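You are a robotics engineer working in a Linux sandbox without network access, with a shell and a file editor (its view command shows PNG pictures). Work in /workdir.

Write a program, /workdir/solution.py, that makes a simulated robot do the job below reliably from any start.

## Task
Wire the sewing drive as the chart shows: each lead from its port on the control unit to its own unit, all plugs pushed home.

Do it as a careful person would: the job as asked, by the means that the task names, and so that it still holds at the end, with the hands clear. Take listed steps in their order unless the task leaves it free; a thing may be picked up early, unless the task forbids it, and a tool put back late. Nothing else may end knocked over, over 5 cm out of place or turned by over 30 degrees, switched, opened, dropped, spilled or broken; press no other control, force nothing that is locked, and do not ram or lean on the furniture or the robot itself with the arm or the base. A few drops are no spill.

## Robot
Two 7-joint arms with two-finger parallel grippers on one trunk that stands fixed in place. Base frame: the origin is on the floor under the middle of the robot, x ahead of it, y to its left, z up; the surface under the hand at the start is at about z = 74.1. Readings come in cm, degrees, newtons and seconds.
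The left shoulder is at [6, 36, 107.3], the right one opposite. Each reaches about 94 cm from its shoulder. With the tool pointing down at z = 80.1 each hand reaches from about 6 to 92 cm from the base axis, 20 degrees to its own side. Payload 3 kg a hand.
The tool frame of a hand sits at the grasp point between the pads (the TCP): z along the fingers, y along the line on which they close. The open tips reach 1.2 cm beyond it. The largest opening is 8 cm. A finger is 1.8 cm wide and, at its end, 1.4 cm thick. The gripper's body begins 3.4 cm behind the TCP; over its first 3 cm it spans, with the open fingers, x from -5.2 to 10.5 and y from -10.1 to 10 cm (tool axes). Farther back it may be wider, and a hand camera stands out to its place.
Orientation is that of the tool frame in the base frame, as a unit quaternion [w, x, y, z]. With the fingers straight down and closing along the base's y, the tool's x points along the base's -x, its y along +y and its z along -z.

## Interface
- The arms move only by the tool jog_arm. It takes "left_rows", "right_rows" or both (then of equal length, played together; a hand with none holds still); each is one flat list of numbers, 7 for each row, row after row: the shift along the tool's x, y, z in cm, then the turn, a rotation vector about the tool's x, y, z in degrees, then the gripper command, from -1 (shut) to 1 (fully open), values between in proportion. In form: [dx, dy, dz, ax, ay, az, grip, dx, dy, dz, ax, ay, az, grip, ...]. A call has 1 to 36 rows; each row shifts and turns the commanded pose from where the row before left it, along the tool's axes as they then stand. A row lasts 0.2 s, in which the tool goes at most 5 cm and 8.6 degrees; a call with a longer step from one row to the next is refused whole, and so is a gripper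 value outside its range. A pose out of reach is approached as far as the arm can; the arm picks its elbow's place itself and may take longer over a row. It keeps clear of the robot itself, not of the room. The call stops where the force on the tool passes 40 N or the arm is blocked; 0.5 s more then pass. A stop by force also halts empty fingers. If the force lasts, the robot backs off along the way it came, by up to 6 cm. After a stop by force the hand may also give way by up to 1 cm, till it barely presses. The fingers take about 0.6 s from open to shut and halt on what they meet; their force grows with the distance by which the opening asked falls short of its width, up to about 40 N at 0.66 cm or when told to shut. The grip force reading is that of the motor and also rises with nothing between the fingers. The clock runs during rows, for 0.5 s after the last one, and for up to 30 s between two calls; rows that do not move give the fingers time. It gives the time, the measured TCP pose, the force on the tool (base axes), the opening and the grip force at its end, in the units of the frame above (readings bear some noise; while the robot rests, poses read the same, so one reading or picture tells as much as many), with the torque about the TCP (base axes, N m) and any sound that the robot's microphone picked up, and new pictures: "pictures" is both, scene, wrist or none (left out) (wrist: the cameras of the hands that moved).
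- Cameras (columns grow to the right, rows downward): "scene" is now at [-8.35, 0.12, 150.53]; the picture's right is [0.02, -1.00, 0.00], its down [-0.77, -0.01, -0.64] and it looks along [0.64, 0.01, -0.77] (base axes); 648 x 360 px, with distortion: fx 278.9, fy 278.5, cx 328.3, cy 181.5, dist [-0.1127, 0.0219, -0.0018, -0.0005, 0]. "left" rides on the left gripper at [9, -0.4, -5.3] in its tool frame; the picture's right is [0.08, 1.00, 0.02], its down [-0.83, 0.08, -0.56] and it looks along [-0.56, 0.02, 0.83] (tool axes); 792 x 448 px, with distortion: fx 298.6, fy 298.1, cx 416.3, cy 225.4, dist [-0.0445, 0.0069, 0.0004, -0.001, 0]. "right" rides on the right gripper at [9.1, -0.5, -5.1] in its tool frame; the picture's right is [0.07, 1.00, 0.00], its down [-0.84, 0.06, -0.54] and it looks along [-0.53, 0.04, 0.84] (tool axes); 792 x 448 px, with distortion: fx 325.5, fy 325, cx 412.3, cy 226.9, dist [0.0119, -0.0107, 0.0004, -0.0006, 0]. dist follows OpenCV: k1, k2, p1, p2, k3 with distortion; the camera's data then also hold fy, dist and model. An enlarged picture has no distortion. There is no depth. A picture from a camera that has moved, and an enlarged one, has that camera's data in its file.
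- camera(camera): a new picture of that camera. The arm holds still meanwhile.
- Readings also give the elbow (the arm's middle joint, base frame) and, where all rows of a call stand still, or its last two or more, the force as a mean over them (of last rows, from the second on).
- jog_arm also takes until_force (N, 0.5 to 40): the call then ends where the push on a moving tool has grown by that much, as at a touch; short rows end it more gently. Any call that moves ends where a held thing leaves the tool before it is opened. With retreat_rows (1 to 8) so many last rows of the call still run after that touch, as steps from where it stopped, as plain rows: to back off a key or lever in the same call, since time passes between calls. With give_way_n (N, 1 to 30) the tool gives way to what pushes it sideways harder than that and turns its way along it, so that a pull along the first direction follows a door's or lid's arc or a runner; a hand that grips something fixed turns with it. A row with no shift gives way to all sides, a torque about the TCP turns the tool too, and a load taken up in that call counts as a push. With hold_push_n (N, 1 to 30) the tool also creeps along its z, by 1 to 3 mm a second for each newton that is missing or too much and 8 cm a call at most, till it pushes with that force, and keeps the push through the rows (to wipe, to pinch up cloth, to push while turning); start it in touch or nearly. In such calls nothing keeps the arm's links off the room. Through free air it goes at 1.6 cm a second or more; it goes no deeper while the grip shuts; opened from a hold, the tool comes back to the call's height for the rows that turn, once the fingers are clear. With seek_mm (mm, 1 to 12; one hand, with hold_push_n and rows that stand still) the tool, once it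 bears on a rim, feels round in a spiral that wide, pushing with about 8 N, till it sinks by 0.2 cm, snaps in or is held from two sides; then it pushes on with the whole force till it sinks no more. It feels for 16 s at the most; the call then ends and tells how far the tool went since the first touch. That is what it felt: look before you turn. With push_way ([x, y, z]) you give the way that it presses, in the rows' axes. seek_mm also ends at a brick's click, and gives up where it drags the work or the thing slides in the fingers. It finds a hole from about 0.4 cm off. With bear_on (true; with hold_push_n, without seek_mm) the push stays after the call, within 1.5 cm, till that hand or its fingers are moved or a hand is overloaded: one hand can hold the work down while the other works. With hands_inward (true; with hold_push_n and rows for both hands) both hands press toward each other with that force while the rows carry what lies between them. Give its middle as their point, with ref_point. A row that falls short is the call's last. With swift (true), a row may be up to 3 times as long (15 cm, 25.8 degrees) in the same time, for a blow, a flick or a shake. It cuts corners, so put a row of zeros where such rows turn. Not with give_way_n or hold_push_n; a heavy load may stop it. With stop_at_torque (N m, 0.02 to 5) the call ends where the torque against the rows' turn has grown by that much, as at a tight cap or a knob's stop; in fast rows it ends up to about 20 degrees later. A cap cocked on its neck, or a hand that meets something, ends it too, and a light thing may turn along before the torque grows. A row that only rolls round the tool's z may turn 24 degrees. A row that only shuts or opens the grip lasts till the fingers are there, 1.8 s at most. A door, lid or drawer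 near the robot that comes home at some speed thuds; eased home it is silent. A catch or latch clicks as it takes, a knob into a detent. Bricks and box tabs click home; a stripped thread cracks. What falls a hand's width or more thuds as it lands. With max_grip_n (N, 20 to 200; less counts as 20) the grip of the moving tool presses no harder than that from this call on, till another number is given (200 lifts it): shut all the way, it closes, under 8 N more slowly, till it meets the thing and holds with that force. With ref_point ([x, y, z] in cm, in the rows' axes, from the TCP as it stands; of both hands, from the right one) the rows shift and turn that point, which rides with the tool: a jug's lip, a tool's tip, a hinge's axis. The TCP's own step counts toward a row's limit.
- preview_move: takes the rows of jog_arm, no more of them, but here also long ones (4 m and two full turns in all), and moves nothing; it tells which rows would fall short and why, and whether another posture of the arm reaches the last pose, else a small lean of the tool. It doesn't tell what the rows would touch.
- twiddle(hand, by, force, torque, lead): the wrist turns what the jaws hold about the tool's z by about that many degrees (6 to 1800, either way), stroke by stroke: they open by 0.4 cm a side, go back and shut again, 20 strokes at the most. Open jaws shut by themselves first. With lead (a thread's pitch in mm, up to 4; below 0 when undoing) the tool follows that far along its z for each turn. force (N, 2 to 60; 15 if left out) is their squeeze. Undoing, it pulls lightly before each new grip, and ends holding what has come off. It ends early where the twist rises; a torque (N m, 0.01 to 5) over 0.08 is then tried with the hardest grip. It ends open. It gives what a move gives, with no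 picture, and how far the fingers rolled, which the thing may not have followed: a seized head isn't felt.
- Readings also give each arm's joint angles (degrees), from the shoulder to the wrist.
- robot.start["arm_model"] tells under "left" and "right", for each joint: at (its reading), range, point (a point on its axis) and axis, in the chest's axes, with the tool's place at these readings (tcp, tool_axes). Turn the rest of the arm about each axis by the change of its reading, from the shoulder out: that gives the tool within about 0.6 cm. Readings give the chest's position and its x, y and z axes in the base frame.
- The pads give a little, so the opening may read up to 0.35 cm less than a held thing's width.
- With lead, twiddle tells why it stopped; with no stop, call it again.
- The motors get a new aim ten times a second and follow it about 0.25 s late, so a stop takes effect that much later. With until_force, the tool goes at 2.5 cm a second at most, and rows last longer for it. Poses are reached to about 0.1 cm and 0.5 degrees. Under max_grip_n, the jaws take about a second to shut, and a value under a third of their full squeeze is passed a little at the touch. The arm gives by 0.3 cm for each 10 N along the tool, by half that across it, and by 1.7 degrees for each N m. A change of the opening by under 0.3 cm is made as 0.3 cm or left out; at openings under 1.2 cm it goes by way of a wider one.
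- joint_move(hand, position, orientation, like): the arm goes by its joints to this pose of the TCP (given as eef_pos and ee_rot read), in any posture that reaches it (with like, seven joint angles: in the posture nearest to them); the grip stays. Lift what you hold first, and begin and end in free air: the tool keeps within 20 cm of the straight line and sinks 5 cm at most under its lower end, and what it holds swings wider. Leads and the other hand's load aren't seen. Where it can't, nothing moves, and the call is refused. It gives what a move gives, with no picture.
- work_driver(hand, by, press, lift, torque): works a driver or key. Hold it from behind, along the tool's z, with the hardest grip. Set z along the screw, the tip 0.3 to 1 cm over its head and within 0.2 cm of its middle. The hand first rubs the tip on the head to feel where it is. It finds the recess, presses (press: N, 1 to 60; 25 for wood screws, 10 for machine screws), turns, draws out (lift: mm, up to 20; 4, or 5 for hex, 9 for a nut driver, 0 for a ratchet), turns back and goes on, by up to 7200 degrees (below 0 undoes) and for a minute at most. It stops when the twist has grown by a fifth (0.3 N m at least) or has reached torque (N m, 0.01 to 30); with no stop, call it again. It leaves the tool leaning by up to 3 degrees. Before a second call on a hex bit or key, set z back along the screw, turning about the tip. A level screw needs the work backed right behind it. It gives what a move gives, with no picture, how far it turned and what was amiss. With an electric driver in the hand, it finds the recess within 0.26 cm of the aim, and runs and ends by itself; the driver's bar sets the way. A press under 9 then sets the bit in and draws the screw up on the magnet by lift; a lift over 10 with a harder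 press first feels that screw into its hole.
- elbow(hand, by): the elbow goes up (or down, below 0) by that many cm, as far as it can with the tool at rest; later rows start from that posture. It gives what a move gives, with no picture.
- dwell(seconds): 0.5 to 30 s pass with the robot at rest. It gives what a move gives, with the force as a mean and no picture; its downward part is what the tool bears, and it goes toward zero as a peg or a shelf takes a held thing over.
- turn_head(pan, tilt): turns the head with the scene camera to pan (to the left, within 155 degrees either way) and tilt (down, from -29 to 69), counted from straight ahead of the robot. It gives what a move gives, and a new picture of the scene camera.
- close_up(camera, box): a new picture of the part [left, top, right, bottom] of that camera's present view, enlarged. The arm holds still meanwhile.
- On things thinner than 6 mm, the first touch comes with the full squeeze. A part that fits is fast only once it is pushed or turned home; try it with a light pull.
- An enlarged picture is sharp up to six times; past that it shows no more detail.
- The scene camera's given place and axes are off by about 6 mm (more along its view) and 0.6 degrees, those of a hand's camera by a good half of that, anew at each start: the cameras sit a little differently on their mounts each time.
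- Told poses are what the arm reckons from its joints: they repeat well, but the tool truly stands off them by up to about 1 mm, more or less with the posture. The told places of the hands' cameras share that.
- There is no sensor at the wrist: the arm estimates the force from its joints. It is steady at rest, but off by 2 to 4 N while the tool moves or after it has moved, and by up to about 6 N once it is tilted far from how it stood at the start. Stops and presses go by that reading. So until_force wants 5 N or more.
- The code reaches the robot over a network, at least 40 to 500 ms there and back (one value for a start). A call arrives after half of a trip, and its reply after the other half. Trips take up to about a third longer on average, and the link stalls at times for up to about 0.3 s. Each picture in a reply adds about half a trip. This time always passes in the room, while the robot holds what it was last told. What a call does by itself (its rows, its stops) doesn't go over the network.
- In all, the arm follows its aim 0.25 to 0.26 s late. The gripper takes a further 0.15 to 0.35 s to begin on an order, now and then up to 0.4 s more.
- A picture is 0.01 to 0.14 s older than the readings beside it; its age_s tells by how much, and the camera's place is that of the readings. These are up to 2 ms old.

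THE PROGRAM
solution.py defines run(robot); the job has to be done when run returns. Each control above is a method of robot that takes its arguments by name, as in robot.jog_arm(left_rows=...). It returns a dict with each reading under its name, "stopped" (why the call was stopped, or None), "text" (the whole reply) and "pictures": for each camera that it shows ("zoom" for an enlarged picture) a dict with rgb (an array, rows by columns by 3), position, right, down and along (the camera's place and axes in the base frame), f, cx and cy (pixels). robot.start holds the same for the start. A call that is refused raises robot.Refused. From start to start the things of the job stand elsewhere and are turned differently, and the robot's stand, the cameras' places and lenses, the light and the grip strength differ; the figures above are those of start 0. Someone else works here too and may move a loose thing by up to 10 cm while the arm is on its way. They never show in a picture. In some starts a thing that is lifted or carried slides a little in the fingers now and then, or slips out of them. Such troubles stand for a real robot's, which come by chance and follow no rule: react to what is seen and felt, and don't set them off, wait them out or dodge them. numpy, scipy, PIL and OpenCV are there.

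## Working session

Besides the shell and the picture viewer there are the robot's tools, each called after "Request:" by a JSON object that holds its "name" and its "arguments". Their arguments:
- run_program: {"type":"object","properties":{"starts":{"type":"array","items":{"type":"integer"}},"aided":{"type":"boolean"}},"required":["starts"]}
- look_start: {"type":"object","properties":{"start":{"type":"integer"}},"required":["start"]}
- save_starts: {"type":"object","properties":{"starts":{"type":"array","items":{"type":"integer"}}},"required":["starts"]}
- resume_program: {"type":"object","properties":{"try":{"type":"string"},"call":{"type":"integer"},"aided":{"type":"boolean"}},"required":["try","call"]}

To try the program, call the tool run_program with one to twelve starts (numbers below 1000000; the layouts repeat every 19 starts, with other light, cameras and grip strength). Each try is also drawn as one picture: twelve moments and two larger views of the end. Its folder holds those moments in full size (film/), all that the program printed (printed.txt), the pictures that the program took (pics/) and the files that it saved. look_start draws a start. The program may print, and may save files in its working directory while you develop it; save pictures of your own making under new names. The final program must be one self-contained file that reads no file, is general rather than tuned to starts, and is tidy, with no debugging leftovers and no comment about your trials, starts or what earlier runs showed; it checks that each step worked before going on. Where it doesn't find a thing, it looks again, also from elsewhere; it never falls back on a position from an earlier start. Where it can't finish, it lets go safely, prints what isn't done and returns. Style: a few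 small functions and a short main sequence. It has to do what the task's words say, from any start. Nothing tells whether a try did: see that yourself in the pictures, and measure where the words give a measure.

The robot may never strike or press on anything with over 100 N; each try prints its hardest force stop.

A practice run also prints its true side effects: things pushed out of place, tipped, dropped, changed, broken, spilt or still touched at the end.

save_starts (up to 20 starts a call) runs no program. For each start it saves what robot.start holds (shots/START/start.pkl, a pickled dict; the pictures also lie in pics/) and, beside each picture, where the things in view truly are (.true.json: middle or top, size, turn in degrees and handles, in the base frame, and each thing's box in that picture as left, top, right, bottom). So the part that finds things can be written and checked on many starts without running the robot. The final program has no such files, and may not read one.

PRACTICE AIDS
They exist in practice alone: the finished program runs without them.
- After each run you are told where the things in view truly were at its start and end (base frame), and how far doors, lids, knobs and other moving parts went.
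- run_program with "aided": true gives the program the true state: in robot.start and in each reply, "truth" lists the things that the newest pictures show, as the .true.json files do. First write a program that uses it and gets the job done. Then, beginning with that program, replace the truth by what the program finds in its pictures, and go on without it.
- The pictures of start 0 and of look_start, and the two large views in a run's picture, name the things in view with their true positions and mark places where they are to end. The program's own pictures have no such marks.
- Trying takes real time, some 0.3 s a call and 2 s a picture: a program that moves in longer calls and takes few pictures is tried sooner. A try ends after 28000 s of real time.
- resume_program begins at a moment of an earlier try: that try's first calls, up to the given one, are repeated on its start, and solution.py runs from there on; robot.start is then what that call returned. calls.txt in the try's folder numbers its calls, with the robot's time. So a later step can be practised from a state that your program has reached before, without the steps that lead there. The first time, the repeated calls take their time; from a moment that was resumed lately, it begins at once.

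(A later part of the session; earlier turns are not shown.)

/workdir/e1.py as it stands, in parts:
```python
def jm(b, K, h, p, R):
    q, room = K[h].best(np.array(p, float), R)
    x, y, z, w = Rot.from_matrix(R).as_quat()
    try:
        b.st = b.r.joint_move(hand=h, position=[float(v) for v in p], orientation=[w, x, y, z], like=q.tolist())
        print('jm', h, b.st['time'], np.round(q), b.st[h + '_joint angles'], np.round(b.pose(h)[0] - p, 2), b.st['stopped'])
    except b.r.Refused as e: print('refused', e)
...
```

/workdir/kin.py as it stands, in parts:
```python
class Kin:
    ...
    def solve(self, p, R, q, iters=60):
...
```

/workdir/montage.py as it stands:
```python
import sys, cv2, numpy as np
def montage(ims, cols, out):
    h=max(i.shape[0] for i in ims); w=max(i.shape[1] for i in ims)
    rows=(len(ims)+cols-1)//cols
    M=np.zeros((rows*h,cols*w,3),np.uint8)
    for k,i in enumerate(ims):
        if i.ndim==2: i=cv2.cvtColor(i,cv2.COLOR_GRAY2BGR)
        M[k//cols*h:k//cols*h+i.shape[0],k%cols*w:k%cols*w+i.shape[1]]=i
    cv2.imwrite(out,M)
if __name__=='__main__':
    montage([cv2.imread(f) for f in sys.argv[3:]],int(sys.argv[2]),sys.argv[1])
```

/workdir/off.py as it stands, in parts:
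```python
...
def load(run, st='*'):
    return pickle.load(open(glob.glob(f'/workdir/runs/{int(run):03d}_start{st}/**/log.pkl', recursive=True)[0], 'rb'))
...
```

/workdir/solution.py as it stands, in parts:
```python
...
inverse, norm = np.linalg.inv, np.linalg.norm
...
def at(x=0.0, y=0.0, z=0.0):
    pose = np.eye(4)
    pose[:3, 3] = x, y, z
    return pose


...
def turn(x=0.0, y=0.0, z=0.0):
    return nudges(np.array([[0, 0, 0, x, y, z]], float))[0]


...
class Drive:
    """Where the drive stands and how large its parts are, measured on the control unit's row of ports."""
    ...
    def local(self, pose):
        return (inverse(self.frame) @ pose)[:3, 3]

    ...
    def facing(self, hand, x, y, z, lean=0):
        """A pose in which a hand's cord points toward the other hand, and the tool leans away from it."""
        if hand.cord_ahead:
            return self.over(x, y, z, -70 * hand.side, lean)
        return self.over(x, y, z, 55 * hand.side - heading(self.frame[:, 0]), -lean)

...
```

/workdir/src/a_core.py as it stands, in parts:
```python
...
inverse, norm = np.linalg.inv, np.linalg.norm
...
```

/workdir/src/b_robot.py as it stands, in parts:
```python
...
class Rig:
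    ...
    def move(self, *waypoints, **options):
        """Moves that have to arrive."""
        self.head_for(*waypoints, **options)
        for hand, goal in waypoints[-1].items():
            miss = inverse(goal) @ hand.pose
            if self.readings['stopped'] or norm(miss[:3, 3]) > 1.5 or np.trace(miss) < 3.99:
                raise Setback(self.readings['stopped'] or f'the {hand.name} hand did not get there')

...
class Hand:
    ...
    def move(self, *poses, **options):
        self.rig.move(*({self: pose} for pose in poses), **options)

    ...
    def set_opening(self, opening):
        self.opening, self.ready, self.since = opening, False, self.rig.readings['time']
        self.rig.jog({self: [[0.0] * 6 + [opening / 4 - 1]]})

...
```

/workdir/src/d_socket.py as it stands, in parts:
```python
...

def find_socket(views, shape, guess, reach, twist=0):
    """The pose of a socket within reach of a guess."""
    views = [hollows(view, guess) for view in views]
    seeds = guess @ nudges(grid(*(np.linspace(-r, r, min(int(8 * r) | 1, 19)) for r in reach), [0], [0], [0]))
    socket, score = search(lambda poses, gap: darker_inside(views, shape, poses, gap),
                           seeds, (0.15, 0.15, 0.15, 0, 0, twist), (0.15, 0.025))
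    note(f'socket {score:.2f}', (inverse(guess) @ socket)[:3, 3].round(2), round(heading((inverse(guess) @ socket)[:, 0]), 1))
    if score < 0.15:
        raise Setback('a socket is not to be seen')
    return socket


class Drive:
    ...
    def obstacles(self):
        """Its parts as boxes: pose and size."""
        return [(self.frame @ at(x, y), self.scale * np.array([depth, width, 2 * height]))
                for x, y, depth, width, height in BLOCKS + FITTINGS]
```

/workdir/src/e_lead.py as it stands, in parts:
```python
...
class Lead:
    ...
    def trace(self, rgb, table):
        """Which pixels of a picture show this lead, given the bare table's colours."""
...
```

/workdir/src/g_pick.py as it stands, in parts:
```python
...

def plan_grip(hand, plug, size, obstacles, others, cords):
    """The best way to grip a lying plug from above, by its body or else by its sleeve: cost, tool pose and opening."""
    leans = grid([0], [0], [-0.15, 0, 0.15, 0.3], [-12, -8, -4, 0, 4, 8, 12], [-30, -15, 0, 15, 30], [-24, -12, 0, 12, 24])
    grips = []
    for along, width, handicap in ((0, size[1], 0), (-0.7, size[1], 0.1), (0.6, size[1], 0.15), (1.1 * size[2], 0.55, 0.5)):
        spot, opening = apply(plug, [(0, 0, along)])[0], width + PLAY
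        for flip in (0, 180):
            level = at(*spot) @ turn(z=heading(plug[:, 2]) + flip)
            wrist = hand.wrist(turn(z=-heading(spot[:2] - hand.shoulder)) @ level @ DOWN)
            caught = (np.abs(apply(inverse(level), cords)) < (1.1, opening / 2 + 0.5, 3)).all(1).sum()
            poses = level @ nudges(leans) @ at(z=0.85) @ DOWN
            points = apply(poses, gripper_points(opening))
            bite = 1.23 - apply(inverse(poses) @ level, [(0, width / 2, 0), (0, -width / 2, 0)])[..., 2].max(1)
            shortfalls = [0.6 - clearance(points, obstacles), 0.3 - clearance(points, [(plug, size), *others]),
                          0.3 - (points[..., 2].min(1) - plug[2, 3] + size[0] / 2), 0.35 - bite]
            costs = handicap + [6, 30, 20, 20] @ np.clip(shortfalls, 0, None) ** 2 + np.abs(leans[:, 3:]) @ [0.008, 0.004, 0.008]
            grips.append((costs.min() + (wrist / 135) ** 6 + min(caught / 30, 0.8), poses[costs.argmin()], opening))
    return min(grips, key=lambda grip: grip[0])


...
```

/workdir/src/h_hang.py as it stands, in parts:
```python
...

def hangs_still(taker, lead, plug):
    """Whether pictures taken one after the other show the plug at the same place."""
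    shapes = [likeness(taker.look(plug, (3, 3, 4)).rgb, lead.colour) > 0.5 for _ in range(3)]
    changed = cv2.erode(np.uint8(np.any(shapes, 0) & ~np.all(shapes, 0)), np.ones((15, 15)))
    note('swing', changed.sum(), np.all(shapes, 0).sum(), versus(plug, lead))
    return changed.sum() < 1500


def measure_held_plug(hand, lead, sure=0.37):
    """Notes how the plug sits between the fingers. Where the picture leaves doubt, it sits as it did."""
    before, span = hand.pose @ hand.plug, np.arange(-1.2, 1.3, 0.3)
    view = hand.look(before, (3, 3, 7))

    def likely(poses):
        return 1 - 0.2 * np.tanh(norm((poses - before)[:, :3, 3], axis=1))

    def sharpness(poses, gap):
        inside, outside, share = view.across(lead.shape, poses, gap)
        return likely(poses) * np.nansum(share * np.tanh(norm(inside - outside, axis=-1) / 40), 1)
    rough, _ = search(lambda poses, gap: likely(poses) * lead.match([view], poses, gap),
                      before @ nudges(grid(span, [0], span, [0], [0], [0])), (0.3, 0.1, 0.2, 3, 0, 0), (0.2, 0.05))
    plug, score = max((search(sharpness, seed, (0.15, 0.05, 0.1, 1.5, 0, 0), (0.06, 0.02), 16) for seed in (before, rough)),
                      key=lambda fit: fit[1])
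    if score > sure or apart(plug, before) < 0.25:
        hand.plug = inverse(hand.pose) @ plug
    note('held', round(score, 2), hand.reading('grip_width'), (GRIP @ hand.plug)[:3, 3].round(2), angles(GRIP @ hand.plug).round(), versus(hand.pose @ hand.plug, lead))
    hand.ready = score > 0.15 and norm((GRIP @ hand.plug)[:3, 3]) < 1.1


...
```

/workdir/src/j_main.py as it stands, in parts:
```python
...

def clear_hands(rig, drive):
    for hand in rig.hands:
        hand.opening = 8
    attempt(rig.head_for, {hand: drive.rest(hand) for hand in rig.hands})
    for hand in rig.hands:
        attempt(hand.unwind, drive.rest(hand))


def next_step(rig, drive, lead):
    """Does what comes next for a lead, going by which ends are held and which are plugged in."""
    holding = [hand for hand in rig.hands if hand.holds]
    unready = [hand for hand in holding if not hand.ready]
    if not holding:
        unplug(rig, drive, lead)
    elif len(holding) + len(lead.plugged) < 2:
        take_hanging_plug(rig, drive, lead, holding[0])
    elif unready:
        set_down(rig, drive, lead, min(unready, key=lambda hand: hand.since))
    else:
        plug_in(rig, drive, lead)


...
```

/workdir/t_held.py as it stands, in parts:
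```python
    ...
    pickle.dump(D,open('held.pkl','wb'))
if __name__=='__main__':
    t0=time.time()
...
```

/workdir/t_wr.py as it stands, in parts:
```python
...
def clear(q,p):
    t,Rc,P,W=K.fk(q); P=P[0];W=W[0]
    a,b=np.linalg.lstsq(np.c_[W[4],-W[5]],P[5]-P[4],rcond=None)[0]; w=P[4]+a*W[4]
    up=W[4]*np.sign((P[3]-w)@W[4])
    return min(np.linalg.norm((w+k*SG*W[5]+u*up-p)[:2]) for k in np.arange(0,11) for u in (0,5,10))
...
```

```bash
cd /workdir && cat kin.py; python3 - <<'E'
import pickle
s=pickle.load(open('shots/0/start.pkl','rb'))
for h in ('left','right'):
    m=s['arm_model'][h]
    print(h, {k:(v if k!='joints' else None) for k,v in m.items()} if isinstance(m,dict) else m)
    if 'joints' in m:
        for j in m['joints']: print(j)
E
grep -h "SETBACK" runs/026_start13/notes.txt | head -1
```

```text
class Kin:
    def __init__(self, start, side):
        m = start['arm_model'][side]
        chest, axes = np.array(start['chest position']), np.array(start['chest axes']).T
        self.at = np.array(m['at']); self.lo, self.hi = np.array(m['range']).T
        self.points = np.array(m['point']) @ axes.T + chest
        self.axes = np.array(m['axis']) @ axes.T
        self.tcp = axes @ m['tcp'] + chest
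        self.R = axes @ np.array(m['tool_axes']).T
    def fk(self, q):
        n = len(q); R = np.tile(np.eye(3), (n, 1, 1)); t = np.zeros((n, 3)); P = []; W = []
        for j in range(7):
            P.append(R @ self.points[j] + t); W.append(R @ self.axes[j])
            R = R @ Rot.from_rotvec(np.outer(q[:, j] - self.at[j], self.axes[j]), degrees=True).as_matrix()
            t = P[-1] - R @ self.points[j]
        return R @ self.tcp + t, R @ self.R, np.stack(P, 1), np.stack(W, 1)
    def solve(self, p, R, q, iters=60):
        q = q.copy()
        for i in range(iters):
            t, Rc, P, W = self.fk(q)
            e = np.hstack([(p - t) / 30, Rot.from_matrix(R @ Rc.transpose(0, 2, 1)).as_rotvec()])
            J = np.concatenate([np.cross(W, t[:, None] - P) / 30, W], 2).transpose(0, 2, 1)
            ease = (np.clip(self.lo + 35 - q, 0, None) - np.clip(q - self.hi + 35, 0, None)) * .5
            ease[:, 2] -= .05 * q[:, 2]
            ease = np.radians(ease) * (i < iters - 10)
            r = e - (J @ ease[..., None])[..., 0]
            dq = np.degrees(ease + (J.transpose(0, 2, 1) @ np.linalg.solve(J @ J.transpose(0, 2, 1) + .002 * np.eye(6), r[..., None]))[..., 0])
            q = np.clip(q + dq / np.maximum(1, np.abs(dq).max(1, keepdims=True) / 20), self.lo, self.hi)
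        room = np.minimum(q - self.lo, self.hi - q).min(1)
        return q, np.where(np.abs(e).max(1) < .005, room, -1 - 30 * np.abs(e).max(1))
    def best(self, p, R):
        seeds = np.array([[15, 10, 5, 110, a, 60, c] for a in (-60, 0, 60) for c in (-150, -45, 60)], float)
        q, room = self.solve(np.tile(p, (9, 1)), np.tile(R, (9, 1, 1)), seeds)
        k = np.argmax(np.minimum(room, 30) - .1 * np.abs(q[:, 2]) * (room > 0))
        return q[k], room[k]
left {'at': [8.42, 5.32, 5.95, 121.63, -0.68, 53.07, 14.73], 'range': [[-164.0, 164.0], [-99.0, 99.0], [-164.0, 164.0], [6.0, 174.0], [-164.0, 164.0], [-33.0, 179.0], [-209.0, 119.0]], 'point': [[6.0, 36.0, 0.0], [6.0, 36.0, 0.0], [8.9, 35.57, 31.46], [16.86, 33.53, 30.7], [51.36, 24.54, 14.23], [51.36, 24.54, 14.23], [59.87, 22.3, 3.53]], 'axis': [[0.0, 0.0, -1.0], [0.1465, 0.9892, 0.0], [-0.0917, 0.0136, -0.9957], [0.2477, 0.9688, -0.0096], [-0.7731, 0.2036, 0.6008], [0.2546, 0.9671, -0.0002], [-0.0001, 0.0002, 1.0]], 'slides': [False, False, False, False, False, False, False], 'tcp': [59.87, 22.3, -6.47], 'tool_axes': [[-1.0, 0.0003, -0.0001], [0.0003, 1.0, -0.0002], [0.0001, -0.0002, -1.0]]}
right {'at': [11.29, -4.57, 5.14, 119.84, 0.44, 64.72, 16.22], 'range': [[-164.0, 164.0], [-99.0, 99.0], [-164.0, 164.0], [6.0, 174.0], [-164.0, 164.0], [-33.0, 179.0], [-209.0, 119.0]], 'point': [[6.0, -36.0, 0.0], [6.0, -36.0, 0.0], [3.53, -36.49, 31.5], [11.42, -34.17, 32.15], [48.12, -23.42, 23.21], [48.12, -23.42, 23.21], [56.57, -20.97, 12.51]], 'axis': [[0.0, 0.0, 1.0], [-0.1958, 0.9807, 0.0], [-0.0781, -0.0156, 0.9968], [-0.2825, 0.9593, -0.0071], [0.8682, 0.2525, -0.4271], [-0.2793, 0.9602, -0.0001], [-0.0001, -0.0002, -1.0]], 'slides': [False, False, False, False, False, False, False], 'tcp': [56.57, -20.97, 2.51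], 'tool_axes': [[-1.0, 0.0, 0.0001], [0.0, 1.0, -0.0002], [-0.0001, -0.0002, -1.0]]}
 369.8 SETBACK the right hand did not get there ['plug_in:855', 'approach:825'] ['right hand out of reach, approached as far as the arm can: row 1 (row 1: joint 6, 7 at its end (1 is at the shoulder); short by 0.7 cm and 4.0 degrees)', "left joints allow a turn about the tool's z of: [190.0, -180.0]", "right joints allow a turn about the tool's z of: [0.0, -330.0]"]
```

```bash
cd /workdir && ls runs/026_start4; sed -n 50,56p runs/026_start4/calls.txt | cut -c1-300; cat mock.py; grep -l "elbow(" *.py runs/*/*.py 2>/dev/null | head
```

```text
calls.txt
film
film.png
log.pkl
notes.txt
pics
printed.txt
solution.py
50 94.0 s jog_arm
51 95.6 s jog_arm
52 98.6 s jog_arm
53 98.7 s close_up
54 99.9 s jog_arm
55 102.4 s jog_arm
56 104.6 s jog_arm
# smoke test: kinematic mock robot, vision stubbed, random failures.  usage: mock.py P_FAIL SEEDS
import sys, pickle, copy, numpy as np, os, io, contextlib
from scipy.spatial.transform import Rotation
src=open('/workdir/solution.py').read(); S0=pickle.load(open('/workdir/shots/0/start.pkl','rb'))
os.chdir('/tmp'); P=float(sys.argv[1]); called=set()
for seed in range(int(sys.argv[2])):
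    G={}; exec(compile(src,'/workdir/solution.py','exec'),G); R=np.random.default_rng(seed); at,turn=G['at'],G['turn']
    def lead():
        f=sys._getframe()
        while f:
            if 'lead' in f.f_locals and hasattr(f.f_locals['lead'],'size'): return f.f_locals['lead']
            f=f.f_back
    class Robot:
        class Refused(Exception): pass
        def __init__(s):
            s.start=S0; s.r={k:v for k,v in S0.items() if k!='pictures'}
        def get(s,h):
            p=at(*s.r[h+'_eef_pos']); p[:3,:3]=Rotation.from_quat(np.roll(s.r[h+'_ee_rot'],-1)).as_matrix(); return p
        def jog_arm(s,**k):
            s.r=dict(s.r,stopped=None,text='',heard=None)
            if R.random()<P/10: s.r['stopped']='force'; return s.r
            for h in('left','right'):
                if h+'_rows' in k:
                    rows=np.reshape(k[h+'_rows'],(-1,7)); p=s.get(h)
                    assert np.isfinite(rows).all() and abs(rows[:,6]).max()<=1 and np.linalg.norm(rows[:,:3],axis=1).max()<=5 and np.linalg.norm(rows[:,3:6],axis=1).max()<=8.6
                    for n in G['nudges'](rows[:,:6]): p=p@n
                    p[2,3]-=1.4*('seek_mm' in k)
                    s.r[h+'_eef_pos']=p[:3,3].tolist(); s.r[h+'_ee_rot']=np.roll(Rotation.from_matrix(p[:3,:3]).as_quat(),1).tolist()
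                    w=4*rows[-1,6]+4; old=s.r[h+'_grip_width']
                    s.r[h+'_grip_width']=w if w else 0 if R.random()<P/10 else min(old,lead().size[1]-.08 if lead() else old)
            s.r['time']+=len(rows)*.2+.7
            if 'seek_mm' in k and R.random()>2*P: s.r['heard']='snap'
            __import__('json').dumps(k)
            assert k.get('hold_push_n',1)<=30 and 5<=k.get('until_force',5)<=40 and 1<=k.get('seek_mm',1)<=12
            return s.r
        def dwell(s,seconds): s.r=dict(s.r,time=s.r['time']+seconds); return s.r
        def joint_move(s,hand,position,orientation,like):
            if R.random()<P/3: raise s.Refused('no')
            s.r=dict(s.r,**{hand+'_eef_pos':position,hand+'_ee_rot':orientation}); return s.r
        def camera(s,camera): return dict(s.r,pictures=S0['pictures'])
        def close_up(s,camera,box):
            __import__('json').dumps(box)
            return dict(s.r,pictures={'zoom':dict(S0['pictures'][camera])})
    def search(score,seeds,spread,gaps,rounds=12):
        seeds=np.reshape(seeds,(-1,4,4)); s=score(seeds[:3],gaps[0]); assert s.shape==(len(seeds[:3]),)
        return seeds[np.linalg.norm(seeds[:,:3,3]-seeds[:,:3,3].mean(0),axis=1).argmin()], .1 if R.random()<P/2 else .6
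    G['search']=search; G['read_chart']=lambda *a:['red','green','yellow','blue','white']; G['LIMIT']=G['MOST']=1e9; G['ROUNDS']=20
    G['Lead'].lying_plugs=lambda s,v,d:[(d.frame@at(-14,s.slot*12-24+j*5,.7)@turn(y=90),.6) for j in(0,1) if R.random()>P]
    G['save_log']=lambda:None; G['gaps_in']=lambda t:t>1
    sys.setprofile(lambda f,e,a:called.add(f.f_code.co_name) if e=='call' else None) if P else 0
    r=Robot(); out=io.StringIO()
    with contextlib.redirect_stdout(out): G['run'](r)
    sys.setprofile(None); o=out.getvalue()
    print(seed,round(r.r['time']),o.count('Setback'),[l for l in o.split('\n') if l and 'Setback' not in l], G['NOTES'][-2][-900:] if 'CRASH' in o else '')
import re
if P: print('never called:',[n for n in re.findall(r'def (\w+)',src) if n not in called])
```

```bash
cd /workdir && python3 - <<'E'
import pickle,numpy as np
F=pickle.load(open('frames.pkl','rb'))
for s,v in (F.items() if isinstance(F,dict) else enumerate(F)):
    f=v[0] if isinstance(v,(tuple,list)) else v
    print(s,f[:3,3].round(1),round(np.degrees(np.arctan2(f[1,0],f[0,0])),1),v[1] if isinstance(v,(tuple,list)) else '',end=' | ')
E
nproc; grep -c . runs/026_start17/calls.txt; grep -E "joints" runs/026_start17/notes.txt | head -12
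```

```text
0 [63.6 -1.  74.1] -1.3 0.9999362647089345 | 1 [70.3 -7.7 74.4] -0.7 0.9033753369655648 | 2 [60.9  4.5 74.1] 20.6 1.0467421949029803 | 3 [ 62.2 -12.2  73.8] -1.2 0.9770942949600187 | 4 [60.1 -4.3 73.1] -6.1 1.0463758931649723 | 5 [55.5  6.2 74.2] 2.6 0.9121605379464134 | 6 [ 58.3 -14.2  73.7] 5.7 0.9349889872547359 | 7 [ 56.8 -13.7  74.9] -2.8 1.1172601167175962 | 8 [60.2  0.8 73.1] 0.6 1.0292024465746386 | 9 [ 68.4 -18.6  74.1] -6.2 0.9583817814159797 | 10 [65.5 -3.3 74.9] 18.1 1.072183984448238 | 11 [ 72.3 -13.2  73.7] -6.1 0.9351326932405465 | 12 [64.1 -1.8 74. ] -3.6 1.08552468294557 | 13 [57.9 -0.9 74.5] 0.2 0.9913474788899497 | 14 [ 50.1 -17.   74.4] -5.2 1.0140782890449673 | 15 [55.  -6.2 74.3] 0.6 1.2108935036971578 | 16 [59.8 -8.6 74. ] 5.8 0.9037674416858559 | 17 [52.3  1.1 74.5] -1.0 1.0952779828435457 | 18 [56.8  8.8 73.5] 20.3 1.037394073416011 | 2
687
  82.0    joints [-14, -35, 10, 128, 6, 87, 64] [36, 35, 24, 107, -90, 18, 59]
 113.7    joints [12, -22, 1, 117, 0, 85, -18] [37, 34, 20, 107, -89, 15, 59]
 145.6    joints [-7, -32, 7, 126, 4, 87, 59] [38, 33, 21, 108, -90, 15, 60]
 150.7    joints [42, 47, 20, 95, -92, 19, 66]
 156.1    joints [7, -13, 26, 152, 23, 42, 70] [-66, 21, 86, 160, -46, 13, -8]
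 162.0    joints [24, 19, 7, 154, -18, 8, 104] [-70, 22, 88, 162, -48, 7, -7]
 195.3    joints [39, 35, 25, 106, -87, 19, 58] [-99, 71, 135, 131, -45, 107, -62]
 225.3    joints [38, 31, 22, 111, -90, 17, 62] [-116, 63, 144, 138, -32, 98, -4]
 230.6    joints [31, 50, 33, 96, -139, 20, 94]
 236.1    joints [-66, 21, 86, 160, -45, 13, -10] [-82, 39, 108, 156, -51, 41, -1]
 242.4    joints [-109, -37, 124, 140, -39, -20, 72] [-56, 27, 81, 148, -42, 18, -11]
 264.4    joints [10, 27, 33, 123, -88, 33, 112] [-137, 54, 123, 156, -46, 69, 23]
```

```bash
cd /workdir && cat > kem.py <<'E'
import pickle, numpy as np
from scipy.spatial.transform import Rotation as Rot
exec(open('/workdir/kin.py').read())
_S=pickle.load(open('/workdir/shots/0/start.pkl','rb')); K={h:Kin(_S,h) for h in('left','right')}
def fk(h,q):
    t,R,P,W=K[h].fk(np.array([q],float)); T=np.eye(4); T[:3,:3]=R[0]; T[:3,3]=t[0]; return T,P[0],W[0]
def swivel(h,q):
    T,P,W=fk(h,q); s,e,w=P[0],P[3],P[4]; a=(w-s)/np.linalg.norm(w-s); u=np.array([0,0,1.]); u=u-a*(u@a); u/=np.linalg.norm(u); v=np.cross(u,a)*(1 if h=='left' else -1)
    return np.degrees(np.arctan2((e-s)@v,(e-s)@u))
def step(h,q,goal,wt=np.ones(7),lam=1e-4,margin=0,gain=0,it=4):
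    k=K[h]; q=np.array(q,float)
    for i in range(it):
        T,P,W=fk(h,q); e=np.r_[(goal-T)[:3,3]/100,Rot.from_matrix(goal[:3,:3]@T[:3,:3].T).as_rotvec()]
        J=np.c_[np.cross(W,T[:3,3]-P)/100,W].T*wt
        ease=np.radians(np.clip(k.lo+margin-q,0,None)-np.clip(q-k.hi+margin,0,None))*gain*(i==0)/wt
        q=np.clip(q+np.degrees(wt*(ease+J.T@np.linalg.solve(J@J.T+lam*np.eye(6),e-J@ease))),k.lo,k.hi)
    return q
def line(h,q,goal,**kw):
    T=fk(h,q)[0]; r=Rot.from_matrix(T[:3,:3].T@goal[:3,:3]).as_rotvec(); n=2+int(max(np.linalg.norm((goal-T)[:3,3])/2,np.linalg.norm(r)/.07))
    for i in range(1,n+1):
        G=np.eye(4); G[:3,3]=T[:3,3]+(goal-T)[:3,3]*i/n; G[:3,:3]=T[:3,:3]@Rot.from_rotvec(r*i/n).as_matrix(); q=step(h,q,G,**kw)
    return q
E
cat > t_k.py <<'E'
from kem import *
import re,sys
G={}; exec(open('solution.py').read(),G); globals().update({k:G[k] for k in('at','turn','Drive','inverse')})
np.set_printoptions(suppress=True)
FR={17:(52.2,1.1,74.5,-1),4:(60.1,-4.2,73.1,-6),13:(57.5,-1,74.5,-3),9:(68.7,-18.5,74.1,-6)}
class H:
    def __init__(s,n,c): s.side=1 if n=='left' else -1; s.cord_ahead=c
for s,(x,y,z,yaw) in FR.items():
    d=Drive.__new__(Drive); d.frame=at(x,y,z)@turn(z=yaw); d.middle=-(d.frame@at(-12))[1,3]/d.frame[1,1]
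    L=open(f'runs/026_start{s}/notes.txt').read().split('\n'); c=0
    for i,l in enumerate(L):
        if ' before ' in l and 'joints' in L[i+2] and c<4:
            c+=1
            q=eval(L[i+1].split('joints')[1]); q2=[eval(a) for a in re.findall(r'\[.*?\]',L[i+2])]; qn=[eval(a) for a in re.findall(r'\[.*?\]',L[i-2])]
            j=int(qn[1][5]<qn[0][5]); h=('left','right')[j]; t=H(h,True); T=fk(h,q)[0]
            w1=d.facing(t,-13,d.local(T)[1]+15*t.side,15,25); w2=fk(h,q2[j])[0]
            a=line(h,line(h,q,w1),w2)
            print(s,h,q,round(swivel(h,q)),'->',q2[j],round(swivel(h,q2[j])),'emul',a.round().astype(int),round(swivel(h,a)))
E
python3 t_k.py
```

```text
17 right [42, 47, 20, 95, -92, 19, 66] 15 -> [-66, 21, 86, 160, -46, 13, -8] 21 emul [-66  21  86 160 -46  13  -8] 21
17 left [31, 50, 33, 96, -139, 20, 94] 25 -> [-66, 21, 86, 160, -45, 13, -10] 21 emul [-66  21  86 160 -44  13 -10] 21
17 right [42, 48, 22, 93, -99, 22, 71] 16 -> [-67, 22, 86, 160, -48, 13, -5] 22 emul [-67  22  86 160 -47  13  -5] 22
17 left [33, 54, 32, 89, -137, 15, 88] 26 -> [-65, 22, 84, 159, -46, 13, -9] 22 emul [-65  21  84 159 -44  12 -11] 21
4 right [30, 49, 24, 93, -109, 20, 75] 18 -> [-47, 26, 65, 148, -49, 15, -4] 24 emul [-47  26  65 148 -48  15  -5] 23
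4 left [20, 59, 37, 87, -145, 11, 86] 32 -> [17, 29, 4, 111, -160, -33, 107] 2 emul [  37   30  -22  114 -139  -33   88] -11
4 left [29, 53, 26, 87, -131, 17, 92] 21 -> [-47, 31, 65, 143, -45, 21, -22] 28 emul [-47  31  65 143 -45  21 -22] 28
4 left [34, 53, 21, 84, -128, 15, 93] 17 -> [-46, 30, 64, 143, -42, 20, -24] 27 emul [-47  31  65 143 -44  21 -23] 28
13 right [40, 47, 11, 90, -113, 6, 72] 8 -> [-55, 20, 75, 153, -37, 14, -15] 19 emul [-55  20  75 153 -36  14 -15] 19
13 left [34, 45, 26, 97, -138, 20, 99] 18 -> [-55, 25, 74, 151, -41, 18, -18] 24 emul [-54  24  74 151 -38  17 -20] 23
13 left [44, 45, 14, 95, -100, 16, 74] 10 -> [-55, 25, 74, 151, -41, 18, -18] 24 emul [-55  25  74 151 -40  18 -19] 24
13 right [23, 56, 32, 85, -140, 7, 85] 26 -> [45, 22, -27, 125, -137, -32, 96] -10 emul [  53   24  -37  126 -130  -33   90] -14
9 right [24, 46, 24, 95, -96, 26, 71] 17 -> [-42, 36, 61, 132, -48, 26, -10] 31 emul [-42  35  61 132 -47  26 -11] 30
9 left [57, 64, -10, 73, -35, -11, 16] -9 -> [-31, 32, 51, 127, -25, 26, -40] 24 emul [-32  32  52 127 -26  26 -39] 25
9 left [59, 60, -10, 75, -34, 4, 14] -9 -> [-23, 28, 44, 128, -14, 24, -49] 19 emul [-24  29  45 128 -16  24 -48] 20
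9 right [15, 50, 30, 92, -138, 16, 95] 23 -> [-40, 34, 59, 132, -44, 25, -13] 29 emul [-40  34  59 132 -43  25 -14] 28
```

```bash
cd /workdir && which gcc cc g++; python3 -c "import numba" 2>&1 | tail -1; grep -h "^ *[0-9.]* \['red" runs/02[2-6]_start*/notes.txt | sed -E 's/.*\] ([0-9.]{5})[0-9]* /\1 /' | awk '{printf "%s %.0f %.0f; ", $1, ($2=="["?$3:substr($2,2)), ($2=="["?$4:$3)}'; python3 - <<'E'
import json,glob,numpy as np
for s in range(19):
    for f in glob.glob(f'/workdir/shots/{s}/**/*scene*.true.json',recursive=True):
        T=json.load(open(f)); T=T if isinstance(T,list) else T.get('things',T)
        print(s,[(t['name'],t.get('centre')) for t in T if 'lead' not in t['name'] and 'plug' not in t['name'] and 'chart' in t['name']],end='; ')
E
cat off.py | head -40
```

```text
ModuleNotFoundError: No module named 'numba'
0.994 64 -1; 1.003 58 -1; 1.089 52 1; 1.003 62 -13; 1.055 60 -4; 0.999 64 -1; 1.003 58 -1; 1.091 52 1; 1.050 60 -4; 1.073 51 6; 0.998 64 -1; 1.109 67 -13; 1.003 58 -1; 1.013 50 -17; 1.089 52 1; 1.004 62 -12; 1.049 60 -4; 0.961 69 -18; 0.997 64 -1; 1.110 67 -13; 1.003 58 -1; 1.012 50 -17; 1.088 52 1; 1.005 62 -12; 1.048 60 -4; 0.964 69 -18; 0.996 64 -1; 1.006 57 -1; 1.093 52 1; 1.004 62 -12; 1.051 60 -4; 1.071 51 6; 1.023 60 1; 0.961 69 -18; 0 [('wiring chart', [92.4, 19.0, 87.2])]; 1 []; 2 [('wiring chart', [86.2, 27.5, 86.6])]; 3 [('wiring chart', [97.5, 14.9, 87.0])]; 4 []; 5 [('wiring chart', [78.1, 40.5, 88.4])]; 6 []; 7 [('wiring chart', [84.6, 19.8, 87.4])]; 8 [('wiring chart', [87.5, 28.6, 86.5])]; 9 []; 10 [('wiring chart', [90.2, 28.2, 88.0])]; 11 [('wiring chart', [102.2, 11.9, 87.4])]; 12 []; 13 []; 14 [('wiring chart', [83.0, 11.5, 87.6])]; 15 [('wiring chart', [88.2, 20.6, 87.9])]; 16 [('wiring chart', [86.6, 22.3, 87.2])]; 17 [('wiring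 chart', [82.0, 36.0, 86.8])]; 18 [('wiring chart', [86.2, 43.8, 86.3])]; import pickle, glob, sys, time, os
from montage import montage
for _f in sorted(glob.glob('/workdir/src/[a-y]_*.py')): exec(compile(open(_f).read(), _f, 'exec'))
np.set_printoptions(suppress=True, linewidth=200)
def load(run, st='*'):
    return pickle.load(open(glob.glob(f'/workdir/runs/{int(run):03d}_start{st}/**/log.pkl', recursive=True)[0], 'rb'))
def survey_log(st): return load(9 if st == 14 else 10 if st < 12 else 11, st)
def rgb(e):
    p = e['pic']
    if 'rgb' not in p: p['rgb'] = cv2.imdecode(p['png'], 1)
    return p['rgb']
def V(e): rgb(e); return View(e['pic'], e['shift'], e['gain'])
def bgr(e): return np.ascontiguousarray(rgb(e)[:, :, ::-1])
def draw(im, view, shape, pose, col=(0, 0, 255), r=1):
    w = view.across(shape, pose[None], .1)[2][0]
    for u, v in view.pixels(apply(pose, shape[w > 1e-4, 0])):
        if abs(u) < 1e4 and abs(v) < 1e4: cv2.circle(im, (int(round(u)), int(round(v))), r, col, -1)
    return im
def crop(im, view, P, half, size=200):
    u, v = view.pixels(P); s = half * norm(view.matrix[0] - view.matrix[2] * (view.matrix[0] @ view.matrix[2])) / ((P - view.eye) @ view.matrix[2])
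    k = size / 2 / s
    return cv2.warpAffine(im, np.float32([[k, 0, size / 2 - k * u], [0, k, size / 2 - k * v]]), (size, size))
def label(im, s): cv2.putText(im, s, (3, 14), 0, .45, (255, 0, 255), 1); return im
def flat(view, pose, X, Y, s=20, mul=1):
    xs, ys = np.arange(X, -X, -1 / s), np.arange(Y, -Y, -1 / s)
    G = np.stack([*np.meshgrid(xs, ys, indexing='ij'), np.zeros((len(xs), len(ys)))], -1)
    return np.uint8(np.nan_to_num(view.colours(apply(pose, G)) * mul).clip(0, 255)[:, :, ::-1]).copy()
def note(*a): pass
def versus(*a): return ''which: no gcc in (/usr/local/sbin:/usr/local/bin:/usr/sbin:/usr/bin:/sbin:/bin)
which: no cc in (/usr/local/sbin:/usr/local/bin:/usr/sbin:/usr/bin:/sbin:/bin)
which: no g++ in (/usr/local/sbin:/usr/local/bin:/usr/sbin:/usr/bin:/sbin:/bin)
```

```bash
cd /workdir && cat > kem.py <<'E'
import pickle, numpy as np
from scipy.spatial.transform import Rotation as Rot
exec(open('/workdir/kin.py').read())
_S=pickle.load(open('/workdir/shots/0/start.pkl','rb')); K={h:Kin(_S,h) for h in('left','right')}
for k in K.values():
    k.axes/=np.linalg.norm(k.axes,axis=1,keepdims=True)
    k.X=np.zeros((7,4,4))
    for j in range(7):
        k.X[j,:3,:3]=np.cross(np.eye(3),k.axes[j]); k.X[j,:3,3]=-np.cross(k.axes[j],k.points[j])
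    k.X2=k.X@k.X; k.M=np.eye(4); k.M[:3,:3]=Rot.from_matrix(k.R).as_matrix(); k.M[:3,3]=k.tcp
    k.PW=np.stack([np.c_[k.points,np.ones(7)],np.c_[k.axes,np.zeros(7)]],-1)
I4,I6=np.eye(4),np.eye(6)
def fk(h,q):
    k=K[h]; a=np.radians(q-k.at)[:,None,None]; E=I4+np.sin(a)*k.X+(1-np.cos(a))*k.X2
    for j in range(1,7): E[j]=E[j-1]@E[j]
    PW=E@k.PW; return E[6]@k.M,PW[:,:3,0],PW[:,:3,1]
def swivel(h,q):
    T,P,W=fk(h,q); s,e,w=P[0],P[3],P[4]; a=(w-s)/np.linalg.norm(w-s); u=np.array([0,0,1.]); u=u-a*(u@a); u/=np.linalg.norm(u); v=np.cross(u,a)*(1 if h=='left' else -1)
    return np.degrees(np.arctan2((e-s)@v,(e-s)@u))
def jac(h,q,goal):
    T,P,W=fk(h,q); D=goal[:3,:3]@T[:3,:3].T; e=np.empty(6); e[:3]=(goal[:3,3]-T[:3,3])/100; e[3:]=(D[2,1]-D[1,2])/2,(D[0,2]-D[2,0])/2,(D[1,0]-D[0,1])/2
    if D.trace()<2.5: e[3:]=Rot.from_matrix(D).as_rotvec()
    r=(T[:3,3]-P)/100; J=np.empty((6,7)); J[3:]=W.T; J[:3]=(W[:,[1,2,0]]*r[:,[2,0,1]]-W[:,[2,0,1]]*r[:,[1,2,0]]).T
    return J,e
def step(h,q,goal,it=2):
    "no limits"
    for i in range(it):
        J,e=jac(h,q,goal); q=q+np.degrees(J.T@np.linalg.solve(J@J.T+1e-4*I6,e))
    return q,max(abs(e[:3]).max()*100,abs(e[3:]).max()*30)
def room(h,q): return np.minimum(q-K[h].lo,K[h].hi-q)
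def nearest(h,goal,like):
    q=np.array(like,float); k=K[h]
    for i in range(80):
        J,e=jac(h,q,goal); ease=np.radians(like-q)*.2*(i<60); d=np.degrees(ease+J.T@np.linalg.solve(J@J.T+1e-4*I6,e-J@ease))
        q=np.clip(q+d/max(1,abs(d).max()/15),k.lo,k.hi)
    return q,max(abs(e[:3]).max()*100,abs(e[3:]).max()*30)
E
cat > kmock.py <<'E'
# kinematic dry runs: kmock.py N [SEED0]  -> where the arms come near their joint limits
import sys, os, collections, contextlib, io
os.environ['OPENBLAS_NUM_THREADS']='1'
from kem import *
import glob
src=''.join(open(f).read() for f in sorted(glob.glob('/workdir/src/[a-y]_*.py')))
S0=pickle.load(open('/workdir/shots/0/start.pkl','rb'))
G={}; exec(compile(src,'src','exec'),G); at,turn,inverse=G['at'],G['turn'],G['inverse']
for n in 'note versus joints debug_look debug_scene debug_setback'.split(): G[n]=lambda *a:''
class Stuck(Exception): pass
def site():
    f=sys._getframe(); out=[]
    while f:
        if f.f_code.co_filename=='src' and f.f_code.co_name not in('call','jog','move','head_for','travel','feel','attempt','next_step','work_on'): out.append(f'{f.f_code.co_name}+{f.f_lineno-f.f_code.co_firstlineno}')
        f=f.f_back
    return '<'.join(out[:2])
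STAT=collections.defaultdict(list); TRACE=[]
class Robot:
    class Refused(Exception): pass
    def __init__(s):
        s.start=S0; s.r={k:v for k,v in S0.items() if k!='pictures'}; s.q={h:K[h].at.copy() for h in K}; s.p={h:fk(h,s.q[h])[0] for h in K}; s.lead=None
    def put(s,h,p):
        s.p[h]=p; s.r[h+'_eef_pos']=p[:3,3].tolist(); s.r[h+'_ee_rot']=np.roll(Rot.from_matrix(p[:3,:3]).as_quat(),1).tolist(); s.r[h+'_joint angles']=s.q[h].tolist()
        TRACE.append((site(),h,s.q[h].round().astype(int).tolist()))
    def jog_arm(s,**k):
        s.r=dict(s.r,stopped=None,text='',heard='snap')
        for h in K:
            if h+'_rows' in k:
                rows=np.reshape(k[h+'_rows'],(-1,7)); p=last=s.p[h]; least=(99,None)
                for i,n in enumerate(G['nudges'](rows[:,:6])):
                    p=p@n
                    if i==len(rows)-1 or abs(p-last)[:3,3].max()>1.5 or abs(p-last)[:3,:3].max()>.05:
                        s.q[h],err=step(h,s.q[h],p,3); last=p; r=room(h,s.q[h])
                        if err>.5: r=r*0-9
                        if r.min()<least[0]: least=(r.min(),r.argmin()+1)
                        if r.min()<0: s.put(h,p); STAT[site()].append(least[0]); raise Stuck(site(),'far' if err>.5 else int(least[1]),h,s.q[h].round().astype(int).tolist())
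                STAT[site()].append(least[0])
                p=at(z=-1.4*('seek_mm' in k))@p; s.put(h,p)
                w=4*rows[-1,6]+4; s.r[h+'_grip_width']=w if w else min(s.r[h+'_grip_width'],s.lead.size[1]-.08)
        s.r['time']+=len(rows)*.2+.7
        return s.r
    def joint_move(s,hand,position,orientation,like):
        s.r=dict(s.r,stopped=None,text=''); p=at(*position); p[:3,:3]=Rot.from_quat(np.roll(orientation,-1)).as_matrix()
        q,err=nearest(hand,p,np.array(like,float))
        if err>.1: raise Stuck(site(),'noik',hand,q.round().astype(int).tolist())
        P=np.array([fk(hand,s.q[hand]+(q-s.q[hand])*t)[0][:3,3] for t in np.linspace(0,1,9)]); L=np.linspace(P[0],P[-1],40)
        dev=np.linalg.norm(P[:,None]-L,axis=2).min(1).max(); sink=min(P[0,2],P[-1,2])-P[:,2].min()
        STAT['dev '+site()].append(-dev); STAT['sink '+site()].append(-sink)
        if dev>20 or sink>5: raise Stuck(site(),'noway',hand,s.q[hand].round().astype(int).tolist())
        s.q[hand]=q; s.put(hand,p); s.r['time']+=2; return s.r
def job(seed,show=False):
    R=np.random.default_rng(seed); TRACE.clear()
    robot=Robot(); rig=G['Rig'](robot); d=G['Drive'].__new__(G['Drive'])
    x,y=R.choice([48.5,52,56,62,68,73]),R.uniform(-19,9); y=min(y,-3) if x>66 else y
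    d.frame=at(x,y,74.1+R.uniform(-1,1))@turn(z=np.clip(y*.3+R.normal()*3,-8,8)); d.scale=R.uniform(.96,1.11); d.middle=-(d.frame@at(-12))[1,3]/d.frame[1,1]
    d.cords=G['apply'](d.frame,np.c_[R.uniform(-20,-5,70),R.uniform(-40,40,70),np.zeros(70)])
    G['Hand'].look=lambda *a:None
    def find(s,views,seeds,*a,**k):
        if np.ndim(seeds)==3: s.found=seeds[len(seeds)//2-1]*0+at(*seeds[:,:3,3].mean(0)+R.normal(size=3)*[1.5,1.5,1])@turn(*R.normal(size=2).clip(-2,2)*13)@turn(z=G['heading'](seeds[0][:,0])+R.normal()*(20 if R.random()<.7 else 50))
        return getattr(s,'found',seeds) if a[0][0] else seeds,.6
    G['Lead'].find=find; G['hangs_still']=lambda *a:True; G['find_socket']=lambda v,s,g,*a,**k:g
    def held(hand,lead,*a): hand.ready=True
    G['measure_held_plug']=held
    lead=robot.lead=G['Lead']('red',R.integers(5),d.scale); hand=rig.hands[R.integers(2)]
    info=(seed,int(x),round(y),int(lead.slot),hand.name)
    try:
        G['clear_hands'](rig,d)
        plug=d.frame@at(R.uniform(-19,-5),d.middle+hand.side*R.uniform(0,30),.7)@turn(z=90*(hand.side if R.random()<.7 else -hand.side)+R.normal()*20)@turn(y=90)
        _,grip,hand.opening=G['plan_grip'](hand,plug,lead.size,d.obstacles(),[],d.cords); hand.move(at(z=20)@grip,grip); hand.set_opening(0); hand.plug=inverse(grip)@plug; hand.move(at(z=24)@grip)
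        for i in range(9):
            if len(lead.plugged)<2:
                with contextlib.suppress(G['Setback']): G['next_step'](rig,d,lead)
        G['clear_hands'](rig,d)
        for seat in lead.plugged.values(): G['is_home'](rig,d,lead,seat)
    except Stuck as s: return info,s.args
    return info,None
if __name__=='__main__':
    if sys.argv[1]=='show':
        print(job(int(sys.argv[2])))
        for t in TRACE[-int(sys.argv[3]):]: print(*t)
        sys.exit()
    n,s0=int(sys.argv[1]),int((sys.argv+[0])[2]); bad=collections.defaultdict(list)
    for seed in range(s0,s0+n):
        info,r=job(seed)
        if r: bad[r[:2]].append((info,r[2:]))
    print('stuck',sum(map(len,bad.values())),'of',n)
    for k,v in sorted(bad.items(),key=lambda kv:-len(kv[1])): print(len(v),*k,*v[0],'x:',sorted(i[0][1] for i in v)[::max(1,len(v)//5)])
    for k,v in STAT.items():
        if min(v)<(8 if ' ' not in k else -3): print('   ',k,len(v),np.percentile(v,[0,2,10,50]).round().astype(int))
E
time python3 kmock.py 200
```

```text
stuck 169 of 200
22 push_home+4<plug_in+10 7 (8, 68, -3, 1, 'right') ('left', [24, 44, -11, 93, -124, 6, 140]) x: [52, 56, 56, 62, 62, 68]
22 set_down+13 7 (21, 52, -2, 3, 'right') ('right', [-1, 20, 27, 151, -42, 14, 121]) x: [48, 48, 48, 48, 52, 52]
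12 take_hanging_plug+20 6 (16, 62, -7, 2, 'right') ('left', [52, 42, -18, 88, -138, -36, 120]) x: [56, 62, 62, 68, 73, 73]
12 take_hanging_plug+11 7 (17, 68, -14, 4, 'right') ('right', [39, 38, 5, 103, -153, 22, 123]) x: [56, 62, 62, 68, 68, 73]
11 take_hanging_plug+11 far (3, 68, -12, 0, 'left') ('left', [86, 62, -54, 90, -69, -24, 82]) x: [68, 68, 68, 73, 73, 73]
11 approach+12<plug_in+5 far (31, 62, -17, 4, 'right') ('right', [10, 20, -34, 136, -66, -19, 59]) x: [52, 52, 56, 56, 62, 62]
7 push_home+4<plug_in+10 far (4, 68, -5, 4, 'left') ('right', [17, 46, -29, 104, -74, -20, 82]) x: [68, 68, 68, 68, 68, 73, 73]
7 take_hanging_plug+11 5 (6, 56, -9, 2, 'left') ('left', [25, 45, 35, 102, -165, 16, 117]) x: [52, 56, 56, 56, 62, 62, 62]
6 plug_in+15 far (5, 68, -3, 4, 'right') ('right', [31, 38, -43, 105, -117, -28, 129]) x: [48, 56, 62, 68, 68, 73]
6 push_home+4<plug_in+10 6 (10, 68, -13, 4, 'right') ('right', [17, 49, -35, 116, -40, -34, 50]) x: [56, 56, 56, 68, 68, 73]
6 plug_in+13 7 (22, 68, -13, 1, 'right') ('left', [36, 52, -18, 86, -100, 3, 124]) x: [56, 56, 68, 68, 73, 73]
6 take_hanging_plug+20 far (24, 56, -8, 1, 'right') ('left', [62, 39, -21, 102, -99, -18, 78]) x: [52, 52, 56, 56, 56, 56]
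6 unwind+4<clear_hands+5 noway (38, 52, -12, 2, 'left') ('right', [-127, 56, 127, 159, -44, 69, 39]) x: [52, 52, 52, 52, 56, 62]
5 hang+10<present_plug+5 far (0, 73, -11, 3, 'left') ('left', [17, 43, 14, 23, -10, 115, 51]) x: [73, 73, 73, 73, 73]
4 set_opening+2<plug_in+12 7 (37, 48, 0, 3, 'left') ('right', [-39, 43, 52, 135, -132, 37, 119]) x: [48, 48, 62, 68]
4 find_hanging_plug+4<present_plug+6 far (57, 48, -6, 3, 'left') ('right', [-18, 11, 67, 136, -61, 15, 40]) x: [48, 48, 48, 48]
3 set_down+12 7 (27, 48, -10, 3, 'right') ('right', [-33, 13, 63, 160, -40, 19, 123]) x: [48, 48, 48]
3 take_hanging_plug+11 6 (52, 73, -3, 3, 'left') ('right', [75, 61, -53, 102, -52, -34, 57]) x: [48, 73, 73]
2  4 (14, 48, -9, 4, 'right') ('right', [13, -49, -1, 174, -1, 55, -39]) x: [48, 48]
2 take_hanging_plug+12 far (26, 73, -12, 2, 'right') ('left', [50, 83, 6, 29, -30, 42, 7]) x: [73, 73]
2 approach+12<plug_in+5 7 (48, 48, -2, 1, 'right') ('left', [-93, -24, 111, 138, -102, -6, 133]) x: [48, 48]
2 approach+12<plug_in+5 3 (102, 56, -3, 0, 'left') ('left', [-156, -14, 175, 142, 41, -12, -27]) x: [56, 62]
1 present_plug+12<take_hanging_plug+6 far (23, 48, -1, 3, 'left') ('right', [-12, -11, 65, 147, -8, 12, 15]) x: [48]
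1 set_down+16 7 (81, 48, -13, 2, 'right') ('right', [-82, 22, 114, 160, -36, 35, 120]) x: [48]
1 take_hanging_plug+20 3 (117, 48, -15, 4, 'right') ('right', [-126, -18, 172, 137, -56, -7, 33]) x: [48]
1 hang+10<present_plug+5 4 (136, 73, -17, 0, 'left') ('left', [29, 51, 1, 5, -1, 124, 79]) x: [73]
1 approach+12<plug_in+5 6 (144, 52, -17, 3, 'right') ('right', [-117, -30, 106, 152, -55, -34, 63]) x: [52]
1 set_opening+2<plug_in+12 6 (158, 56, 3, 4, 'left') ('right', [-136, -42, 145, 140, -11, -34, 37]) x: [56]
1 approach+7<plug_in+5 6 (168, 56, -18, 1, 'right') ('right', [47, 19, -39, 130, -131, -34, 87]) x: [56]
1 approach+5<plug_in+5 far (186, 48, -1, 2, 'right') ('right', [-66, 13, 105, 137, -28, 42, 55]) x: [48]
    clear_hands+3 474 [ 0  4  9 29]
    dev unwind+4<clear_hands+5 474 [-22  -1   0   0]
    sink unwind+4<clear_hands+5 474 [-18  -1   0   0]
     398 [-1  4  9 30]
    set_opening+2 198 [ 7 11 16 38]
    take_hanging_plug+4 330 [ 0  3  9 28]
    hang+10<present_plug+5 392 [-9  8 16 31]
    find_hanging_plug+4<present_plug+6 758 [-9  5 14 39]
    present_plug+12<take_hanging_plug+6 60 [-9  4  8 24]
    take_hanging_plug+11 317 [-15  -9   0  38]
    take_hanging_plug+12 284 [-9  5 17 43]
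    set_opening+2<take_hanging_plug+14 282 [ 4 10 22 45]
    take_hanging_plug+20 558 [-9 -3 12 29]
    set_down+5 312 [ 7  9 12 27]
    set_down+12 156 [-4  0  7 24]
    set_down+13 153 [-8 -6 -3 24]
    set_opening+2<set_down+15 131 [ 0  4  9 28]
    set_down+16 131 [-1  6 11 28]
    approach+7<plug_in+5 316 [-1 10 17 33]
    approach+12<plug_in+5 299 [-17  -9   9  28]
    push_home+4<plug_in+10 249 [-21  -9  -2  14]
    push_home+6<plug_in+10 106 [ 0  1  5 15]
    set_opening+2<plug_in+12 106 [-1 -1  3 14]
    plug_in+13 101 [-5 -2  1 13]
    plug_in+15 95 [-9 -9 19 35]
    approach+5<plug_in+5 52 [-9  9 17 35]
real	1m30.328s
user	1m30.340s
sys	0m0.648s
```

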